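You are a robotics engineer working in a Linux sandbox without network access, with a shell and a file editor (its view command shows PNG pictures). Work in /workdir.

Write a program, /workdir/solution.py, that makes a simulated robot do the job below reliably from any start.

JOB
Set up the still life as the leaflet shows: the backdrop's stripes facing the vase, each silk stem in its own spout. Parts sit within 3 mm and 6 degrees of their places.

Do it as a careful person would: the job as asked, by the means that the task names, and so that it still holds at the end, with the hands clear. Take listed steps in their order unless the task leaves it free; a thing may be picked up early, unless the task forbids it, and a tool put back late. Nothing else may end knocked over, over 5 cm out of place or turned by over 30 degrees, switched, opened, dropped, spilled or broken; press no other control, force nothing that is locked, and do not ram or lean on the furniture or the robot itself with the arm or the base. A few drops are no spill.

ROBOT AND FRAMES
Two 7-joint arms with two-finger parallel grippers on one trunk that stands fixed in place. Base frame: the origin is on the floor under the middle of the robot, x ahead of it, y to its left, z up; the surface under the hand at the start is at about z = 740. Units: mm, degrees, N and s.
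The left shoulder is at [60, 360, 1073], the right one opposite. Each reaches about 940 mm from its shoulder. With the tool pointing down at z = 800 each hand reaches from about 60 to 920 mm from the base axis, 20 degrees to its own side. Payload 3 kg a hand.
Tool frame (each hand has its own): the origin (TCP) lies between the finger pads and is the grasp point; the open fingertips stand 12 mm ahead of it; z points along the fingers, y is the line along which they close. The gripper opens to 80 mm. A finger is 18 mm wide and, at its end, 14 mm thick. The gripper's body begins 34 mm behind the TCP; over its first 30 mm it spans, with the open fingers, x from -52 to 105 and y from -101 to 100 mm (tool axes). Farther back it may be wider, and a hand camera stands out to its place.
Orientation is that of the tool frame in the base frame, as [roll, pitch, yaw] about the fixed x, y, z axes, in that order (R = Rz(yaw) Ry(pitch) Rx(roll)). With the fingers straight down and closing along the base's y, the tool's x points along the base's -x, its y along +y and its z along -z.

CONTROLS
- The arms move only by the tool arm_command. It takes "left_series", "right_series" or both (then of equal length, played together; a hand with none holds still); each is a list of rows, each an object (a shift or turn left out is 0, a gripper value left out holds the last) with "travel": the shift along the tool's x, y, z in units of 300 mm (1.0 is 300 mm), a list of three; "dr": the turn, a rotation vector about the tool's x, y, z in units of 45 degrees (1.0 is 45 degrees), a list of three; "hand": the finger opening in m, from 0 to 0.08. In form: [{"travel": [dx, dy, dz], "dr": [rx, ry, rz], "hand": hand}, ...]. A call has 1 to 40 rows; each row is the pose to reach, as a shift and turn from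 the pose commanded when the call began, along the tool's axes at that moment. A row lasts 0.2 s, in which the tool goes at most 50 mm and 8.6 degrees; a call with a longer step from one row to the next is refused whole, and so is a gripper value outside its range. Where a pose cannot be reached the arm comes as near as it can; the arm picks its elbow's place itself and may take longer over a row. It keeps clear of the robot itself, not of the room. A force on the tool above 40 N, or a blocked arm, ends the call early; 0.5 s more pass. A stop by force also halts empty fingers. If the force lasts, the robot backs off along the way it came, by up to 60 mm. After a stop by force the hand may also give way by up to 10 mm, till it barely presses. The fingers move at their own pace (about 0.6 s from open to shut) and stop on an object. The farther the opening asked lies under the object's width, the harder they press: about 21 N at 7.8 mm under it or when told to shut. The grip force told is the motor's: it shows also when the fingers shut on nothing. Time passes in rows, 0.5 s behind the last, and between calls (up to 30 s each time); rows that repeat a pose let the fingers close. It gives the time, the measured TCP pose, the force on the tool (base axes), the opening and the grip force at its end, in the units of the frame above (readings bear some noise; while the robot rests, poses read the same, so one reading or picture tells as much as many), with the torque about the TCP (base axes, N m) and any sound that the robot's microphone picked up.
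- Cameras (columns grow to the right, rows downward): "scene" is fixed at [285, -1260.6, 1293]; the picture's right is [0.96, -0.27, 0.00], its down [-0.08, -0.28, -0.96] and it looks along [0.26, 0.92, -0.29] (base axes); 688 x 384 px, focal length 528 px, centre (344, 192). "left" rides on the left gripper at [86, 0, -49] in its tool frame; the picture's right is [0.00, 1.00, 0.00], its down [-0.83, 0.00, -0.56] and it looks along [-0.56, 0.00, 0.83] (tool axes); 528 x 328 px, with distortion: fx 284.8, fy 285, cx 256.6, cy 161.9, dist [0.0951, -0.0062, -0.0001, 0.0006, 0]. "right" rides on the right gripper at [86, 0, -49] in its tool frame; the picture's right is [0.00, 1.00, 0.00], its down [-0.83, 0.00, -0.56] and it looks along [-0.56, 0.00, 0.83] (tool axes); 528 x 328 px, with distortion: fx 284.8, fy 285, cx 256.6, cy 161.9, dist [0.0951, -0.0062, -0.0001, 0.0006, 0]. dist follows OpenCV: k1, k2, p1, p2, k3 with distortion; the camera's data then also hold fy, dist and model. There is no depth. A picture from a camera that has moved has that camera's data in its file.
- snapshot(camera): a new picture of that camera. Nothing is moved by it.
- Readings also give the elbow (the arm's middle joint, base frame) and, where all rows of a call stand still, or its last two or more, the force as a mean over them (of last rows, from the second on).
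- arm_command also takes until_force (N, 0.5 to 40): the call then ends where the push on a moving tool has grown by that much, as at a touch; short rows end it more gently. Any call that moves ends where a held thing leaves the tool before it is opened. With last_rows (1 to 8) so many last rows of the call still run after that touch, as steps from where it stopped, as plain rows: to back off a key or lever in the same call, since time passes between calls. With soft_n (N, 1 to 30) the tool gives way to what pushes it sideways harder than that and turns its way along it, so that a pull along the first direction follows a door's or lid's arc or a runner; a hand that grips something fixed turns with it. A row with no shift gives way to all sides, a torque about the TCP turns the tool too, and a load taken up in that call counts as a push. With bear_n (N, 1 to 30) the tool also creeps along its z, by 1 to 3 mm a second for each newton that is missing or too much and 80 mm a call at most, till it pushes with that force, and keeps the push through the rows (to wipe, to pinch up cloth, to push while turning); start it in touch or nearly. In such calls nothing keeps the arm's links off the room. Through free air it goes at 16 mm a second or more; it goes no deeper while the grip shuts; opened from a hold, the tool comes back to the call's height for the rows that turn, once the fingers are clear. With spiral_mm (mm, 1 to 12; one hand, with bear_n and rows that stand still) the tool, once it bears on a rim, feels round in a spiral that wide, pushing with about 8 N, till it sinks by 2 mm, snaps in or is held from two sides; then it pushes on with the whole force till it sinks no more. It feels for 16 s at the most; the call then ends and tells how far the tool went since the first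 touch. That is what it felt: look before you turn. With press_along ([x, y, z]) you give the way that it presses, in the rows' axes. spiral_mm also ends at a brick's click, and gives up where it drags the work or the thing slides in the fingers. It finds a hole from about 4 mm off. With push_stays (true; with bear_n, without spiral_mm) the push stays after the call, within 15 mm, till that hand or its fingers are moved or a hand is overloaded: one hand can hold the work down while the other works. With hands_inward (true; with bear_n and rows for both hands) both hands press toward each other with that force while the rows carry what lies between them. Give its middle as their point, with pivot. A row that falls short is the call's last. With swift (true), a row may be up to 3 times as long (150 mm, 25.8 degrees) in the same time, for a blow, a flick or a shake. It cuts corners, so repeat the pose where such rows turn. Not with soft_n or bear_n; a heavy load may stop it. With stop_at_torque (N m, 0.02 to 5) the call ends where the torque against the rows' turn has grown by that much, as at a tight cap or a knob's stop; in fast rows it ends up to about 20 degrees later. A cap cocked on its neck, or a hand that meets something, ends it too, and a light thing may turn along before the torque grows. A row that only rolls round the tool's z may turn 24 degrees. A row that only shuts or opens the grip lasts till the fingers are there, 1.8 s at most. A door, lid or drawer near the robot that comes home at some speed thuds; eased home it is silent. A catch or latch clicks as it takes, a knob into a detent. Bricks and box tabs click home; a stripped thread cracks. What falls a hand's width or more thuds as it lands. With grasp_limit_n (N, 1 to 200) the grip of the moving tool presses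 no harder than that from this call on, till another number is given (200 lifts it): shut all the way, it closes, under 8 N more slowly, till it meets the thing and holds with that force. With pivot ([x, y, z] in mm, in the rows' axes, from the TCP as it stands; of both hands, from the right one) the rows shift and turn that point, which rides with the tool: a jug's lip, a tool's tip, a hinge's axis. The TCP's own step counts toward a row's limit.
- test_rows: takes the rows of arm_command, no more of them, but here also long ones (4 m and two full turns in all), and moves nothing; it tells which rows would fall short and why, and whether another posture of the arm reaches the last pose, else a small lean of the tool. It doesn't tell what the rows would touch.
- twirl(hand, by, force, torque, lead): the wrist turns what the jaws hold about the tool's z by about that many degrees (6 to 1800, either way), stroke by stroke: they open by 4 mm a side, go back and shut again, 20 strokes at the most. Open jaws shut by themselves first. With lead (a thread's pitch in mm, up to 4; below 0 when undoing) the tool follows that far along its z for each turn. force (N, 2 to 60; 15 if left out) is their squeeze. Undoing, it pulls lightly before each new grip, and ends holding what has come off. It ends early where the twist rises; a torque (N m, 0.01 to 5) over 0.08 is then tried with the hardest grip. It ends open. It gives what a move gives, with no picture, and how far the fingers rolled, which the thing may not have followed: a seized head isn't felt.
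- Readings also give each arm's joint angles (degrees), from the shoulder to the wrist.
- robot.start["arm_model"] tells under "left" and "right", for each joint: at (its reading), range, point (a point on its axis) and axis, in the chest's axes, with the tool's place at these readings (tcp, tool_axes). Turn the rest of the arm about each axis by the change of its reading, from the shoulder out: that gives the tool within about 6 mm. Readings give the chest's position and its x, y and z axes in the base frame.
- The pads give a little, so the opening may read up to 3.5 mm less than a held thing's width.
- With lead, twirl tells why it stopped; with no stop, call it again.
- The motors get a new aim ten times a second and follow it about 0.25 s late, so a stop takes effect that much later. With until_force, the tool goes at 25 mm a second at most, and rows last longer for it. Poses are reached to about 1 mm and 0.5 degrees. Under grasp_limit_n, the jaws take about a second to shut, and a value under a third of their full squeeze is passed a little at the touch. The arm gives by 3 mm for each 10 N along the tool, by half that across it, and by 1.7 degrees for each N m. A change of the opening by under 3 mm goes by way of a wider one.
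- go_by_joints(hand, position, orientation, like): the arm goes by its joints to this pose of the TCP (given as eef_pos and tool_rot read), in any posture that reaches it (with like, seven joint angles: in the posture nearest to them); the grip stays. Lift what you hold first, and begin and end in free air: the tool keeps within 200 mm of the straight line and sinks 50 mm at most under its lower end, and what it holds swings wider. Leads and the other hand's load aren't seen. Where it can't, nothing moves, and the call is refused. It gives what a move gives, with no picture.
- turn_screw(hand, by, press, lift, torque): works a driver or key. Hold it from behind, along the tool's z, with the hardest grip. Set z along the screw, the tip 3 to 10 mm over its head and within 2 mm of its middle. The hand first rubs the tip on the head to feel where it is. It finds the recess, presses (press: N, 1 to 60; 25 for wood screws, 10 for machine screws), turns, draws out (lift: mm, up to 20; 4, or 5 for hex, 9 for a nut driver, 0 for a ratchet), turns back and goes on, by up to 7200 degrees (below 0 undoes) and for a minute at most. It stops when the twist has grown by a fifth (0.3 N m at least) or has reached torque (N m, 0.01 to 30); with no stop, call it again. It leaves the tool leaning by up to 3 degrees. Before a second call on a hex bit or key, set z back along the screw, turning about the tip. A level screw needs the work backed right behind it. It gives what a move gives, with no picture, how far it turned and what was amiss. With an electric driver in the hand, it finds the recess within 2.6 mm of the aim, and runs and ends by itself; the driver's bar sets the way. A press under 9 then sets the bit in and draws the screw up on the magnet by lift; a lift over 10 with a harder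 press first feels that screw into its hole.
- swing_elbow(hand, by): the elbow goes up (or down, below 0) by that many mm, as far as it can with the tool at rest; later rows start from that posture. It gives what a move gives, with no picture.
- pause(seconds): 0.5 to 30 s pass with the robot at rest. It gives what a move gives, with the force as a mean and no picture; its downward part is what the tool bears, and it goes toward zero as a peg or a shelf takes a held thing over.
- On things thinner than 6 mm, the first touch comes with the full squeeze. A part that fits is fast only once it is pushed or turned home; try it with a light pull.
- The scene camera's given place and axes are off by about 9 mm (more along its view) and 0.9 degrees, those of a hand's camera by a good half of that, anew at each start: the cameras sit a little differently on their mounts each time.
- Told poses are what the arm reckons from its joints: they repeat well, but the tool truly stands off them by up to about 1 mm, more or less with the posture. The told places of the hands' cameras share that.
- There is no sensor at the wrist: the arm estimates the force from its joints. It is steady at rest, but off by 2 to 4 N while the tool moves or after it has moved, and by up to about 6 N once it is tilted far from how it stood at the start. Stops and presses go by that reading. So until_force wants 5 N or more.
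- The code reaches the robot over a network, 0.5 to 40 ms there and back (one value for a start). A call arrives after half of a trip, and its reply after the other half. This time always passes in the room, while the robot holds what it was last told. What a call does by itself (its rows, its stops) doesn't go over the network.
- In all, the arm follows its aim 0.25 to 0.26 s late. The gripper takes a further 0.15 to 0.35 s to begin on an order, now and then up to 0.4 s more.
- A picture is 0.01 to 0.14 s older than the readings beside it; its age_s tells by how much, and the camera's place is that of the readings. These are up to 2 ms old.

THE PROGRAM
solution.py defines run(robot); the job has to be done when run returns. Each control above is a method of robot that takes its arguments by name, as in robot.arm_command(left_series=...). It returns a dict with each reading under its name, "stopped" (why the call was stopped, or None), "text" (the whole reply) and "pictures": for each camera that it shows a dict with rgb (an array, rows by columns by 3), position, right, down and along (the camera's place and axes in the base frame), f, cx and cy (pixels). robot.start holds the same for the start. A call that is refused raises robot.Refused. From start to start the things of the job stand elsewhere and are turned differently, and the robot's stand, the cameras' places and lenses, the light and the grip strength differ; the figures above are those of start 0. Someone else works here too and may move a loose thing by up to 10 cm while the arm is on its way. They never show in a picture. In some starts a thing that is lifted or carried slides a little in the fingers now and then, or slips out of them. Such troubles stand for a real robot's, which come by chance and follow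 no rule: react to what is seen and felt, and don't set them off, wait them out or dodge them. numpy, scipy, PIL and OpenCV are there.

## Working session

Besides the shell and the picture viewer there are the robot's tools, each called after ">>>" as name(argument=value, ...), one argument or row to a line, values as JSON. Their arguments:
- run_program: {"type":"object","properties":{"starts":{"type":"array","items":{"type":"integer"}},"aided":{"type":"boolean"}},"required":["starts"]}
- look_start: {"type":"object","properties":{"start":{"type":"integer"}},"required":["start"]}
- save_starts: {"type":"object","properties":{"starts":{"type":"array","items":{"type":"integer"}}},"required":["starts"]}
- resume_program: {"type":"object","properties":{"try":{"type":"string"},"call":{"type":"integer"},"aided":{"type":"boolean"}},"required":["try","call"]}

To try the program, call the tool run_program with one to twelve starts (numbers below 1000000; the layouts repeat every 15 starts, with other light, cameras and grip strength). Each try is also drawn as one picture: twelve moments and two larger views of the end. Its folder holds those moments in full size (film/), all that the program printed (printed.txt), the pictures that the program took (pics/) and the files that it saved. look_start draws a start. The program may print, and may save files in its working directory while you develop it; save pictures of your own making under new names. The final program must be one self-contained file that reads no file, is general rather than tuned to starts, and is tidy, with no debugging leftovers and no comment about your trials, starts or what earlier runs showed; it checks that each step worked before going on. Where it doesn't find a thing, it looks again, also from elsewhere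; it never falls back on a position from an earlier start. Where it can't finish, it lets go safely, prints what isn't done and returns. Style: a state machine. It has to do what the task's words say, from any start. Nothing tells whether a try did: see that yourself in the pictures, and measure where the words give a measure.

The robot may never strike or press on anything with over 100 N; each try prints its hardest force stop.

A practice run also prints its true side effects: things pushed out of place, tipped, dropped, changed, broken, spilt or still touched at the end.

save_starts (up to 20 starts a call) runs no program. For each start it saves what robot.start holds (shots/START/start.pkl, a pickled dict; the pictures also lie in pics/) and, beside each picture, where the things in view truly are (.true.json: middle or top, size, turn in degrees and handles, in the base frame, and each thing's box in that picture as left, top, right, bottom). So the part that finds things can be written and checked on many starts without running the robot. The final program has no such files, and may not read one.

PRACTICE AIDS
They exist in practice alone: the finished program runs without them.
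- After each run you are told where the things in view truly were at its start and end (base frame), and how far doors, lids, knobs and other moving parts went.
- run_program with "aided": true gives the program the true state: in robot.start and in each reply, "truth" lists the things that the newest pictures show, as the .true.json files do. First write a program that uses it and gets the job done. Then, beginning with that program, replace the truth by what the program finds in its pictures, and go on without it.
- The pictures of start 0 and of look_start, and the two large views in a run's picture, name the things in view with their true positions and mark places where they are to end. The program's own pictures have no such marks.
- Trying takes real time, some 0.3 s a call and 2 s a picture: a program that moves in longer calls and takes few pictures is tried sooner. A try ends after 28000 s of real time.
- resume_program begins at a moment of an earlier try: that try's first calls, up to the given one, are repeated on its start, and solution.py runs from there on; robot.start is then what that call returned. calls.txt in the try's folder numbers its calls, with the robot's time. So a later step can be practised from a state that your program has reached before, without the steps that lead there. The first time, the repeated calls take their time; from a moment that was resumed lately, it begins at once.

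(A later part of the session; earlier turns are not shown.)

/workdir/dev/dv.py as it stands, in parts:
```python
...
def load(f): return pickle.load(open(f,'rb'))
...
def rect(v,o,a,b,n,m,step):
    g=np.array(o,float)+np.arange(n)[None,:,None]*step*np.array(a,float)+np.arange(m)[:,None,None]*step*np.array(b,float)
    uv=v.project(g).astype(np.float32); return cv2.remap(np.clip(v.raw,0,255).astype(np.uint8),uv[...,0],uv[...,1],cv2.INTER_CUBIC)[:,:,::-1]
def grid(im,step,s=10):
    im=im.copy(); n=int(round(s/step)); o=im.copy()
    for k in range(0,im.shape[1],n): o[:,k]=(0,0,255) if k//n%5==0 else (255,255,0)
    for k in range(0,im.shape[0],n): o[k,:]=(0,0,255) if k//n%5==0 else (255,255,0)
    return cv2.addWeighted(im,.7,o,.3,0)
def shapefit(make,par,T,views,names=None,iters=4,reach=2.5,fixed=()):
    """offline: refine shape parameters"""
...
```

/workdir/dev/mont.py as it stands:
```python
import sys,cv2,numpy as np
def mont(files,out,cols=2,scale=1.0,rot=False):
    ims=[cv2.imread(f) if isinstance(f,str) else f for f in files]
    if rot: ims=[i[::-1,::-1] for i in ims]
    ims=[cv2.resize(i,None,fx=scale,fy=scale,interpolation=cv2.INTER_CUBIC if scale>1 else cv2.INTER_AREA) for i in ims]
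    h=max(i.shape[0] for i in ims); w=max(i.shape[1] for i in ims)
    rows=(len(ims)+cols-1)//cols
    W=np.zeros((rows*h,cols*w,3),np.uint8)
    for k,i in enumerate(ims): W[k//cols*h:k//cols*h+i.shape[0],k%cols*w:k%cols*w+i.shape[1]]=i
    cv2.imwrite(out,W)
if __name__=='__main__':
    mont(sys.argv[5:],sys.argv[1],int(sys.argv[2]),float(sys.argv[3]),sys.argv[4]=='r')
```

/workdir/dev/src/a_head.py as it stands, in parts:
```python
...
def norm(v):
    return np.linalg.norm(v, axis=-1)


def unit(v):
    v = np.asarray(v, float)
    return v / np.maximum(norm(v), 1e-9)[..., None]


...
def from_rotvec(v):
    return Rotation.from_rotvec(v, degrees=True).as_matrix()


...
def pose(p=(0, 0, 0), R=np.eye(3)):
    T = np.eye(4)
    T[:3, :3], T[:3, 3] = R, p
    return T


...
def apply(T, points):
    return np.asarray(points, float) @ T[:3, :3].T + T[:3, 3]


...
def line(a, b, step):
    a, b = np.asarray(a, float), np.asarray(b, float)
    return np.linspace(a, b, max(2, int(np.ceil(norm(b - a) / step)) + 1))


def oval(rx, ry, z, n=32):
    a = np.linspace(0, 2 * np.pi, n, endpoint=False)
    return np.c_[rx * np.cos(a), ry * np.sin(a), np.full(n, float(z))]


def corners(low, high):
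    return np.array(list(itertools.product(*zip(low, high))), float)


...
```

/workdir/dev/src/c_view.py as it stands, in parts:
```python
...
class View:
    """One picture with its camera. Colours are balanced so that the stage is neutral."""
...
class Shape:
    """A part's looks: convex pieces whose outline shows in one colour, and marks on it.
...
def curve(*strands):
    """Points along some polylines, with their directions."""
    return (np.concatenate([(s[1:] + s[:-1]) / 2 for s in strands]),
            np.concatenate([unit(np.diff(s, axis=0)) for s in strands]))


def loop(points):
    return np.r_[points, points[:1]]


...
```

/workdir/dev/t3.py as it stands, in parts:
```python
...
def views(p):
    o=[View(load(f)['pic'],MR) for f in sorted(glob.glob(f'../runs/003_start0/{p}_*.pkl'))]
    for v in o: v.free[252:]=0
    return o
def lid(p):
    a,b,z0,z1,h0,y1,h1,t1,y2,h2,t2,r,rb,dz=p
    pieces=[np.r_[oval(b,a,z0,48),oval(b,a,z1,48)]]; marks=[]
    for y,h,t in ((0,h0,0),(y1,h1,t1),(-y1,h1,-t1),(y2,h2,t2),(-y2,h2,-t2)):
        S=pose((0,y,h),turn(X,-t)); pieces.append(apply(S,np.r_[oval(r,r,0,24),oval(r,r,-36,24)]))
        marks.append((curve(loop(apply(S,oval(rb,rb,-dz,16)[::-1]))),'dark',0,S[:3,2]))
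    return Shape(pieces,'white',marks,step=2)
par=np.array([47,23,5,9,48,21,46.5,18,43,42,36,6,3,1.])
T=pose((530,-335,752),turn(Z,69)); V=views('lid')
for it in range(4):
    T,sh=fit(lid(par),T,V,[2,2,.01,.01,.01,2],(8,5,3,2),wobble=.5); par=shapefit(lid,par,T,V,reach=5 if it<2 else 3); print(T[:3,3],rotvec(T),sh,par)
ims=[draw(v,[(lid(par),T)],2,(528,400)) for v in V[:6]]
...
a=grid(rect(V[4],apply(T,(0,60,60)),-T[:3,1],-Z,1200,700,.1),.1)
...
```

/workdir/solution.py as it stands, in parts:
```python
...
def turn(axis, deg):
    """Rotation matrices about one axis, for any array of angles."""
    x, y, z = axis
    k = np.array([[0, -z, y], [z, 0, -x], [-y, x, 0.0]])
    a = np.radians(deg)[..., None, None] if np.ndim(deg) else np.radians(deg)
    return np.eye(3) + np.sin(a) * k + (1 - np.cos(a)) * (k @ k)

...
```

View /tmp/a.png

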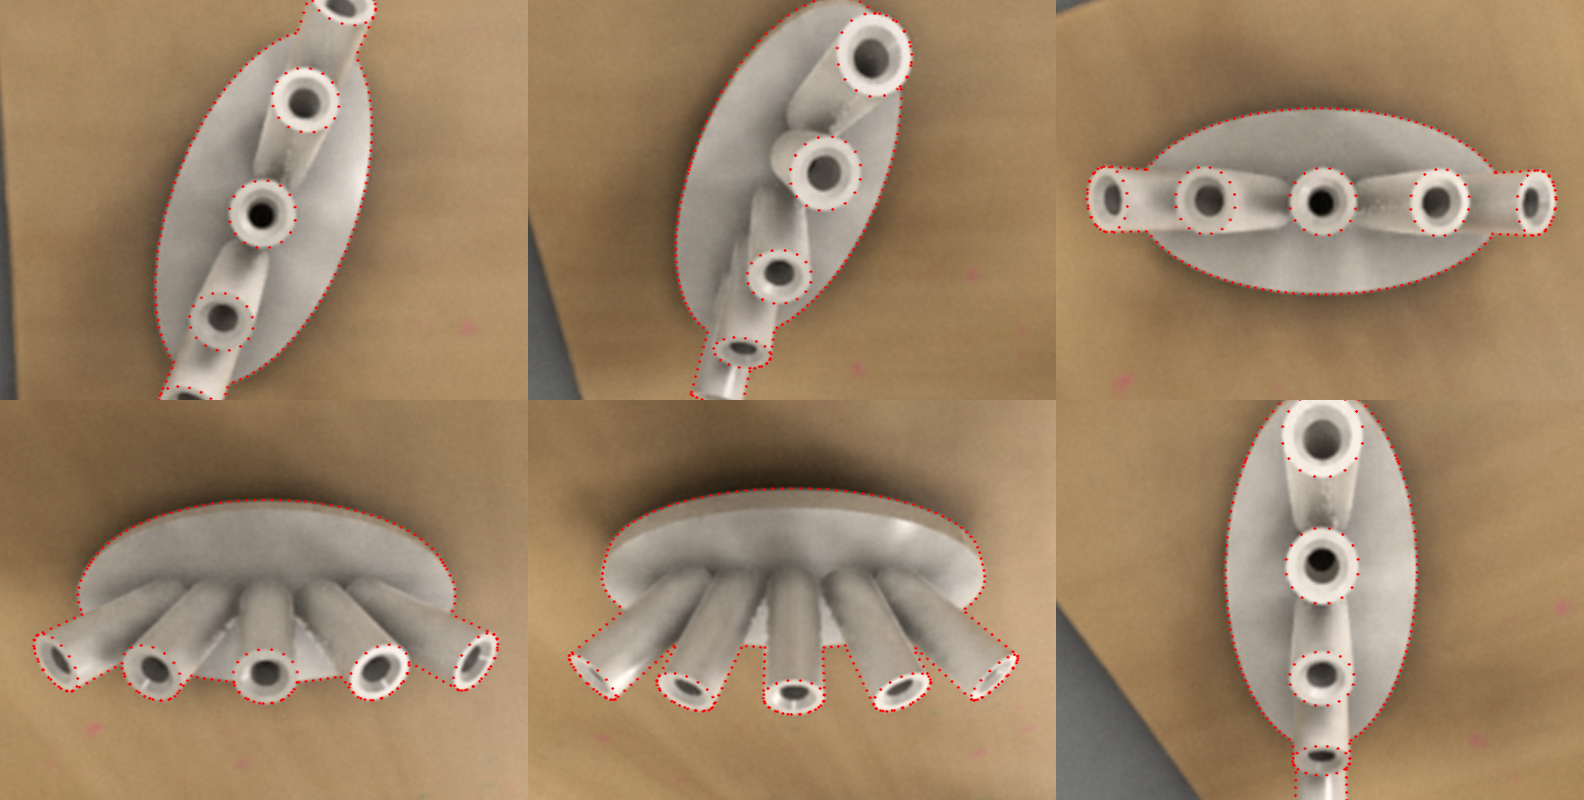

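View /tmp/c.png

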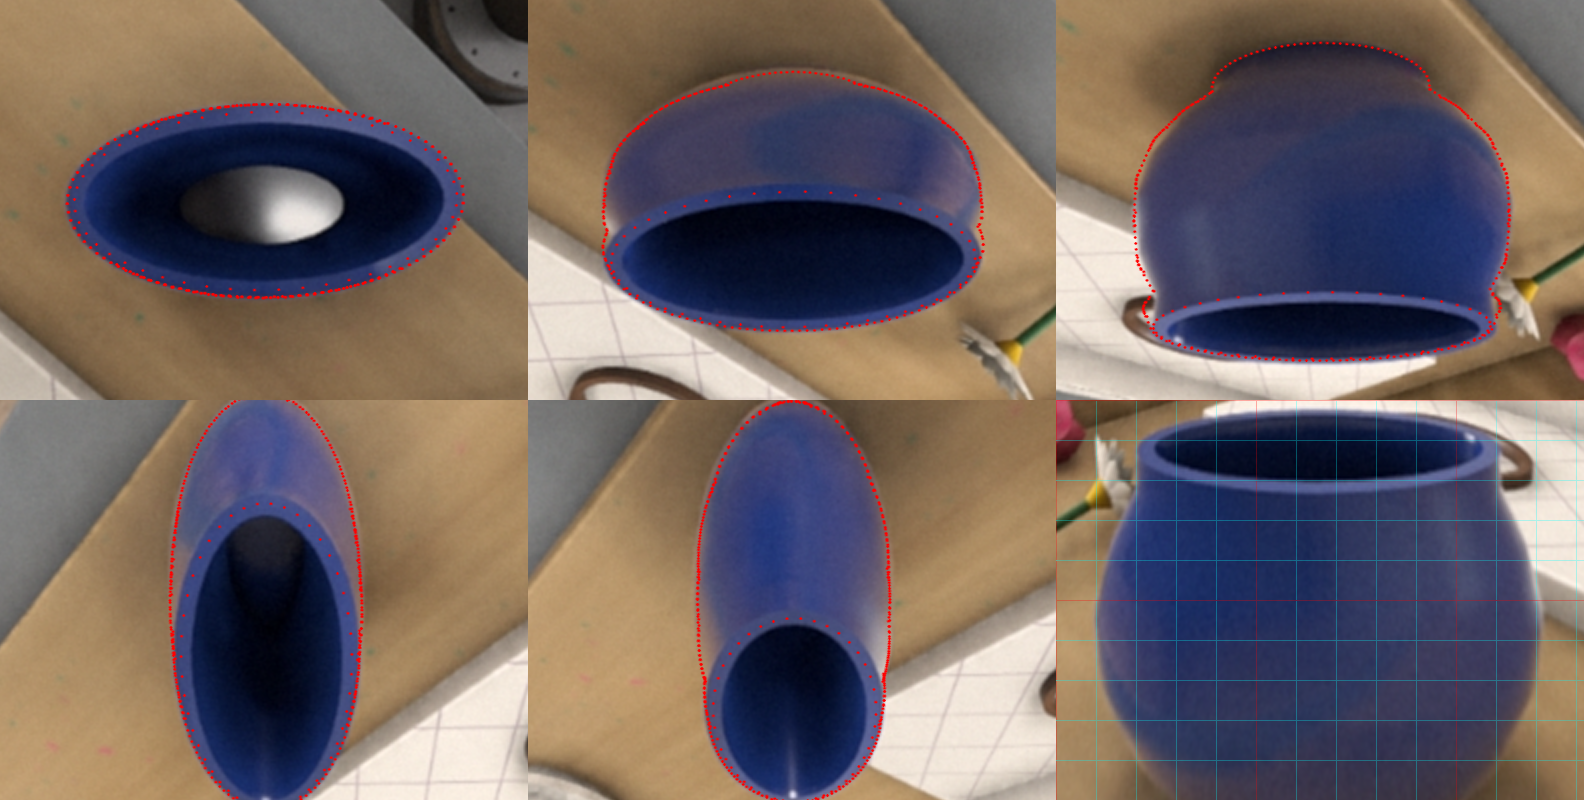

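```bash
cd /workdir/dev; sed -i 's/oval(rb,rb,-dz,16)\[::-1\]/oval(rb,rb,-dz,16)/; s/\[47,23,5,9,48,21,46.5,18,43,42,36,6,3,1.\]/[46.6,23.4,8,13,46,23.5,44.6,18,44.2,40.6,36,6.6,3.2,1.5]/; s/(530,-335,752),turn(Z,69)/(531.2,-334.2,752),turn(Z,69)/; s/,.light.,0,Z)/,"dark",0,Z)/; s/reach=5 if it<2 else 3/reach=2/; s/A=np.array(.*/par=np.array([36,36,39,47.4,52.9,55.2,53.8,50,45.5,45,45,18,18,19.3,23,26,27.6,26.8,25,22.5,22,22,41,18.3])/' t3.py; cat >> t3.py <<'EOF'
import importlib
def stage(p):
    r0,r1,ry,a1,b1,a2,b2,hz,s0,s1,sz,hx,hy=p
    st=[]
    for sg in (1,-1):
        for k in range(-5,6):
            t=np.arange(-20,20)*.17+.08
            P=np.c_[45.8+t*45.5,9.9+(k+sg*t)*44.95,0*t]
            ok=(P[:,0]>-70)&(P[:,0]<42)&(abs(P[:,1])<135)&(((P[:,0]+22)/36)**2+(P[:,1]/54)**2>1)
            for i in np.nonzero(ok[1:]&ok[:-1])[0]: st.append(P[i:i+2])
    return Shape([corners((-hx,-hy,-16),(hx,hy,0)),corners((r0,-ry,0),(r1,ry,22))],'white',[
      (curve(*st),'dark',1.0,Z),(curve(line((s0,125,sz),(s0,-125,sz),6),line((s1,-125,sz),(s1,125,sz),6)),'dark',0,Z),(curve(loop(oval(b1,a1,hz,48)+[-22,0,0]),loop(oval(b2,a2,hz,48)+[-22,0,0])[::-1]),'dark',0,Z)],step=4)
V=views('slot')+views('ring')+views('stage'); par=np.array([50,66,135,43,27,38,22,4,56,60,21,75,140.]); T=pose((655.3,-24.5,768))
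for it in range(3):
    T,sh=fit(stage(par),T,V,[.1,.1,.01,.01,.01,.1],(5,3,2),wobble=.7); par=shapefit(stage,par,T,V,reach=3); print(sh,par)
mont([grid(rect(V[1],apply(T,(73,-110,22)),-Y,-X,700,600,.05),.05,2),grid(rect(V[3],apply(T,(43,-135.,32)),X,-Z,700,600,.05),.05,2)],'/tmp/a.png')
EOF
python3 t3.py | sed -n '4p;8,$p'
```

```text
[ 530.99 -334.26  752.  ] [-0.01 -0.   68.75] 0.8937939859245042 [46.53 23.45  7.11 13.44 46.18 23.46 44.84 18.09 44.14 40.87 37.3   6.66  2.98  1.58]
[484.1  -75.15 752.  ] [-0.   0.  43.6] 0.7963746223564955 [36.2  36.11 40.21 47.15 52.52 54.95 53.82 51.14 44.93 45.25 45.18 20.58 17.54 20.03 18.41 25.93 27.46 26.79 25.32 21.8  22.24 21.98 41.12 17.9 ]
0.8191205862758161 [ 50.25  66.7  135.67  44.36  27.71  37.3   21.16   2.17  56.65  59.93  20.55  74.99 139.97]
0.906922822126532 [ 50.27  66.78 135.7   44.56  27.81  37.34  21.16   1.79  56.59  59.88  20.72  74.99 139.96]
0.9032151143520053 [ 50.28  66.86 135.71  44.57  27.82  37.34  21.16   1.77  56.57  59.86  20.8   74.98 139.96]
```

View /tmp/a.png

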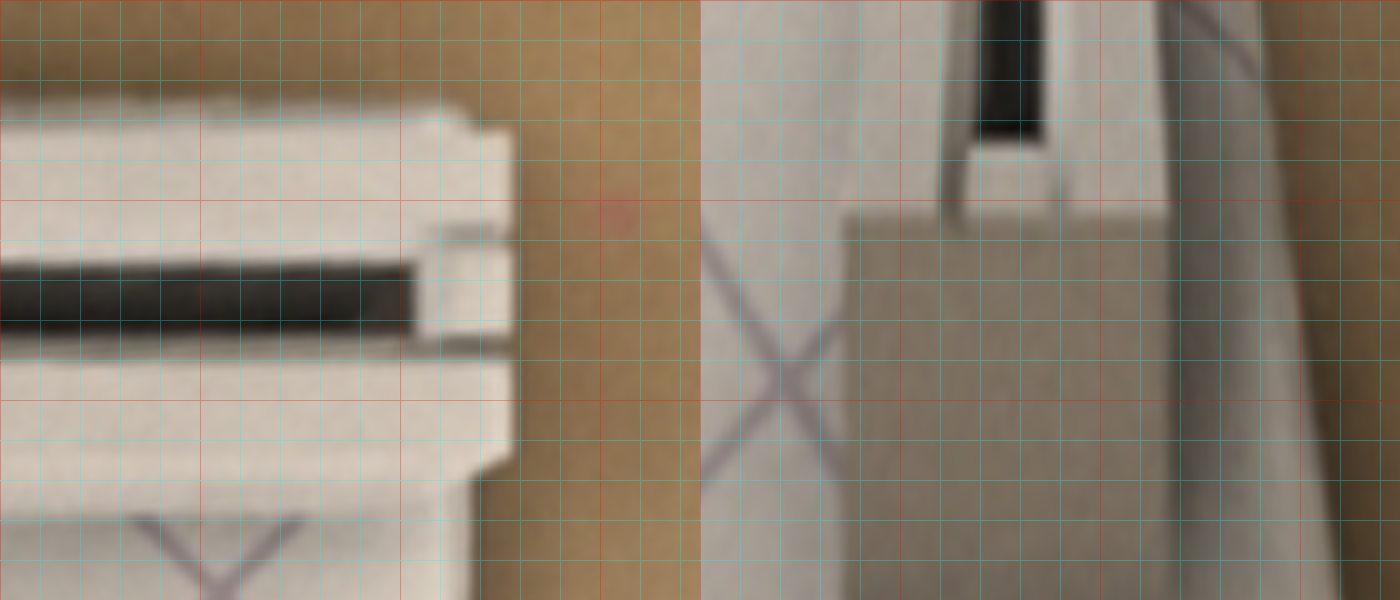

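```bash
cd /workdir
cd dev; cat > t4.py <<'EOF'
from dv import *
SP=[(0,46.1,0),(23.5,44.8,18),(-23.5,44.8,-18),(44.2,40.8,36),(-44.2,40.8,-36)]
SF=[pose((0,y,h),turn(X,-t)) for y,h,t in SP]
surf=[apply(S,np.concatenate([oval(6.5,6.5,-z,24) for z in np.arange(0,34,2)])) for S in SF]
plate=np.concatenate([oval(23.4*s,46.5*s,13.4,40) for s in (.4,.6,.8,1)])
def boxd(P,lo,hi):
    d=np.maximum(np.array(lo)-P,P-np.array(hi)); return norm(np.maximum(d,0))+np.minimum(d.max(-1),0)
def fing(P,half):
    Q=P.copy(); Q[:,1]=abs(Q[:,1])-half
    th=np.interp(Q[:,2],[-25,-3,12],[26,15,14]); Q[:,1]=np.where(Q[:,1]>7,np.maximum(7,Q[:,1]-(th-14)),Q[:,1])
    return min(boxd(Q,(-9.3,0,-40),(9.3,14,12)).min(),boxd(P,(-20,-101,-120),(20,101,-34)).min())
hand=np.r_[corners((-19,-85,-36),(19,85,-34)),corners((-20,-101,-120),(20,101,-46)),corners((-52,-16,-84),(-26,16,-44)),corners((73,-15,-87),(114,15,-46)),oval(46,46,-110),oval(46,46,-270)]
res=[]
for k in (0,3):
    S=SF[k]; u=S[:3,2]; m=S[:3,1]; others=np.concatenate([s for i,s in enumerate(surf) if i!=k]+[plate])
    for g in range(-90,91,5):
        c=np.cos(np.radians(g))*X+np.sin(np.radians(g))*m; w=np.cross(c,u)
        for be in range(30,151,10):
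            z=-np.sin(np.radians(be))*u+np.cos(np.radians(be))*w
            for sg in (1,-1):
                R=np.c_[np.cross(sg*c,z),sg*c,z]
                for dx in np.arange(-7,7.1,1):
                    for dz in (-2,0,2,4,6,8):
                        T=pose(S[:3,3]-R@[dx,0,dz],R); H=apply(T,hand)
                        if H[:,0].max()>72 or H[:,2].min()<8: continue
                        ax=apply(inv(T),S[:3,3]-u*np.arange(0,30,.5)[:,None]); L=((abs(ax[:,0])<7.5)&(ax[:,2]<11.5)&(ax[:,2]>-6)).sum()*.5
                        if L<8: continue
                        res.append((round(fing(apply(inv(T),others),6.5+2.5),2),k,g,be,sg,dx,dz,L,H[:,0].max().round(1),H[:,2].min().round(0),z.round(2)))
res.sort(key=lambda r:-r[0])
for k in (0,3):
  for zmax in (0,-.5,-.7,-.85):
    print('spout',k,'zmax',zmax)
    for r in [r for r in res if r[1]==k and r[-1][2]<zmax][:3]: print('  ',*r)
EOF
time python3 t4.py
```

```text
spout 0 zmax 0
   -0.28 0 -35 140 1 -1.0 4 8.5 68.5 38.0 [ 0.44  0.63 -0.64]
   -0.28 0 -35 140 1 -1.0 6 8.5 67.6 39.0 [ 0.44  0.63 -0.64]
   -0.28 0 35 40 -1 -1.0 4 8.5 68.5 38.0 [ 0.44 -0.63 -0.64]
spout 0 zmax -0.5
   -0.28 0 -35 140 1 -1.0 4 8.5 68.5 38.0 [ 0.44  0.63 -0.64]
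   -0.28 0 -35 140 1 -1.0 6 8.5 67.6 39.0 [ 0.44  0.63 -0.64]
   -0.28 0 35 40 -1 -1.0 4 8.5 68.5 38.0 [ 0.44 -0.63 -0.64]
spout 0 zmax -0.7
   -0.29 0 -40 120 1 1.0 4 9.0 71.9 61.0 [ 0.32  0.38 -0.87]
   -0.29 0 -40 120 -1 -1.0 4 9.0 71.9 32.0 [ 0.32  0.38 -0.87]
   -0.29 0 40 60 1 -1.0 4 9.0 71.9 32.0 [ 0.32 -0.38 -0.87]
spout 0 zmax -0.85
   -0.29 0 -40 120 1 1.0 4 9.0 71.9 61.0 [ 0.32  0.38 -0.87]
   -0.29 0 -40 120 -1 -1.0 4 9.0 71.9 32.0 [ 0.32  0.38 -0.87]
   -0.29 0 40 60 1 -1.0 4 9.0 71.9 32.0 [ 0.32 -0.38 -0.87]
spout 3 zmax 0
   3.79 3 -40 130 1 -2.0 -2 9.0 70.0 35.0 [ 0.41 -0.05 -0.91]
   3.79 3 -40 130 1 -2.0 0 9.0 69.2 37.0 [ 0.41 -0.05 -0.91]
   3.79 3 -40 130 1 -2.0 2 9.0 68.4 38.0 [ 0.41 -0.05 -0.91]
spout 3 zmax -0.5
   3.79 3 -40 130 1 -2.0 -2 9.0 70.0 35.0 [ 0.41 -0.05 -0.91]
   3.79 3 -40 130 1 -2.0 0 9.0 69.2 37.0 [ 0.41 -0.05 -0.91]
   3.79 3 -40 130 1 -2.0 2 9.0 68.4 38.0 [ 0.41 -0.05 -0.91]
spout 3 zmax -0.7
   3.79 3 -40 130 1 -2.0 -2 9.0 70.0 35.0 [ 0.41 -0.05 -0.91]
   3.79 3 -40 130 1 -2.0 0 9.0 69.2 37.0 [ 0.41 -0.05 -0.91]
   3.79 3 -40 130 1 -2.0 2 9.0 68.4 38.0 [ 0.41 -0.05 -0.91]
spout 3 zmax -0.85
   3.79 3 -40 130 1 -2.0 -2 9.0 70.0 35.0 [ 0.41 -0.05 -0.91]
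   3.79 3 -40 130 1 -2.0 0 9.0 69.2 37.0 [ 0.41 -0.05 -0.91]
   3.79 3 -40 130 1 -2.0 2 9.0 68.4 38.0 [ 0.41 -0.05 -0.91]
real	0m5.521s
user	0m5.552s
sys	0m0.092s
```

```bash
cd /workdir/dev; sed -i '/^for k in (0,3):$/,$!b' t4.py; python3 - <<'EOF'
s=open('t4.py').read()
s=s[:s.index("res.sort")].replace("for k in (0,3):","for k in (3,):").replace("range(30,151,10)","range(60,171,5)").replace("range(-90,91,5)","range(-70,0,5)").replace("(-2,0,2,4,6,8)","(-6,-4,-2,0,2,4,6,8)")
s+='''
res.sort(key=lambda r:-r[0])
for Lm in (11,13,15,17):
  for xm in (72,67,62):
    print(Lm,xm)
    for r in [r for r in res if r[7]>=Lm and r[8]<=xm and r[9]>20][:2]: print('  ',*r)
'''
exec(s)
EOF
```

```text
11 72
   2.74 3 -40 125 1 -1.0 0 11.5 71.5 38.0 [ 0.37 -0.13 -0.92]
   2.74 3 -40 125 1 -1.0 2 11.5 70.7 40.0 [ 0.37 -0.13 -0.92]
11 67
   2.26 3 -50 115 -1 3.0 -2 11.0 66.6 31.0 [ 0.32 -0.31 -0.89]
   2.26 3 -50 115 -1 3.0 0 11.0 66.0 33.0 [ 0.32 -0.31 -0.89]
11 62
   1.6 3 -50 120 -1 2.0 0 11.5 61.9 31.0 [ 0.38 -0.25 -0.89]
   1.6 3 -50 120 -1 2.0 2 11.0 61.1 33.0 [ 0.38 -0.25 -0.89]
13 72
   2.37 3 -45 115 1 -2.0 0 13.0 71.8 36.0 [ 0.3  -0.29 -0.91]
   2.37 3 -45 115 -1 2.0 0 13.0 71.8 36.0 [ 0.3  -0.29 -0.91]
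13 67
   1.26 3 -50 115 -1 2.0 -4 13.5 66.6 29.0 [ 0.32 -0.31 -0.89]
   1.26 3 -50 115 -1 2.0 -2 13.5 66.0 31.0 [ 0.32 -0.31 -0.89]
13 62
   0.6 3 -50 120 -1 1.0 -2 13.5 62.0 30.0 [ 0.38 -0.25 -0.89]
   0.6 3 -50 120 -1 1.0 0 13.0 61.2 31.0 [ 0.38 -0.25 -0.89]
15 72
   1.37 3 -45 115 1 -1.0 -2 15.0 71.7 34.0 [ 0.3  -0.29 -0.91]
   1.37 3 -45 115 -1 1.0 -2 15.0 71.7 34.0 [ 0.3  -0.29 -0.91]
15 67
   0.26 3 -50 115 -1 1.0 -6 15.0 66.6 28.0 [ 0.32 -0.31 -0.89]
   0.26 3 -50 115 -1 1.0 -4 15.5 65.9 29.0 [ 0.32 -0.31 -0.89]
15 62
   -0.4 3 -50 120 -1 0.0 -2 15.5 61.3 30.0 [ 0.38 -0.25 -0.89]
   -0.88 3 -55 115 -1 1.0 -6 15.0 59.7 24.0 [ 0.35 -0.34 -0.88]
17 72
   0.37 3 -45 115 1 0.0 -4 17.5 71.7 32.0 [ 0.3  -0.29 -0.91]
   0.37 3 -45 115 -1 0.0 -4 17.5 71.7 32.0 [ 0.3  -0.29 -0.91]
17 67
   -0.74 3 -50 115 -1 0.0 -6 17.5 65.9 28.0 [ 0.32 -0.31 -0.89]
   -0.74 3 -50 115 -1 0.0 -4 17.5 65.2 29.0 [ 0.32 -0.31 -0.89]
17 62
   -1.4 3 -50 120 -1 -1.0 -4 17.0 61.4 28.0 [ 0.38 -0.25 -0.89]
   -1.88 3 -55 115 -1 0.0 -6 17.5 58.9 24.0 [ 0.35 -0.34 -0.88]
```

```bash
cd /workdir/dev; cat >> dv.py <<'EOF'
def truth(s):
    T={}
    for c in ['scene','left','right']:
        for t in json.load(open(f'/workdir/shots/{s}/pics/000_{c}.true.json'))['things']: T[t['name']]=t
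    return T
def stage_true(s):
    c=truth(s)['silk fern']['centre']; return np.array([c[0]-10,c[1]-225,768.])
EOF
cat > t5.py <<'EOF'
from dv import *
o=[]
for s in (12,10,11,7):
    v=View(load(f'../shots/{s}/start.pkl')['pictures']['scene']); c=stage_true(s)
    o.append(grid(rect(v,c+[550,900,-28],-Y,-X,750,475,2),2,50) if 0 else grid(rect(v,c+[500,1000,-28],-Y,-X,800,450,2),2,100))
mont(o,'/tmp/a.png',2)
o=[]
for s in range(15):
    v=View(load(f'../shots/{s}/start.pkl')['pictures']['scene']); c=stage_true(s); t=truth(s).get('flower leaflet')
    up=unit([.588,0,.809])
    o.append(rect(v,c+[190,60,-28]+up*380,-Y,-up,320,220,1.9))
    print(s,t and (np.array(t['centre'])-c,t['yaw']))
mont(o,'/tmp/b.png',5)
MR=pose([-0.2,2.27,2.44],from_rotvec([0.22,0.18,0.24])); ML=pose([1.25,2.06,5.95],from_rotvec([0,-.16,-.29]))
c=np.array([655,-25,768.])
v=View(load('../runs/003_start0/rack_0.pkl')['pic'],ML);v2=View(load('../runs/004_start0/sr_3.pkl')['pic'],MR)
mont([grid(rect(v,c+[150,400,24],-Y,-X,500,800,.5),.5),grid(rect(v2,c+[-250,338,250],X,-Z,800,600,.5),.5)],'/tmp/c.png')
EOF
python3 t5.py
```

```text
0 (array([ 297., -245.,  105.]), -89.0)
1 (array([ 314., -259.,  105.]), -92.0)
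2 None
3 None
4 (array([ 243., -264.,  105.]), -91.0)
5 None
6 (array([ 276., -251.,  105.]), -91.0)
7 None
8 None
9 None
10 None
11 None
12 None
13 None
14 None
```

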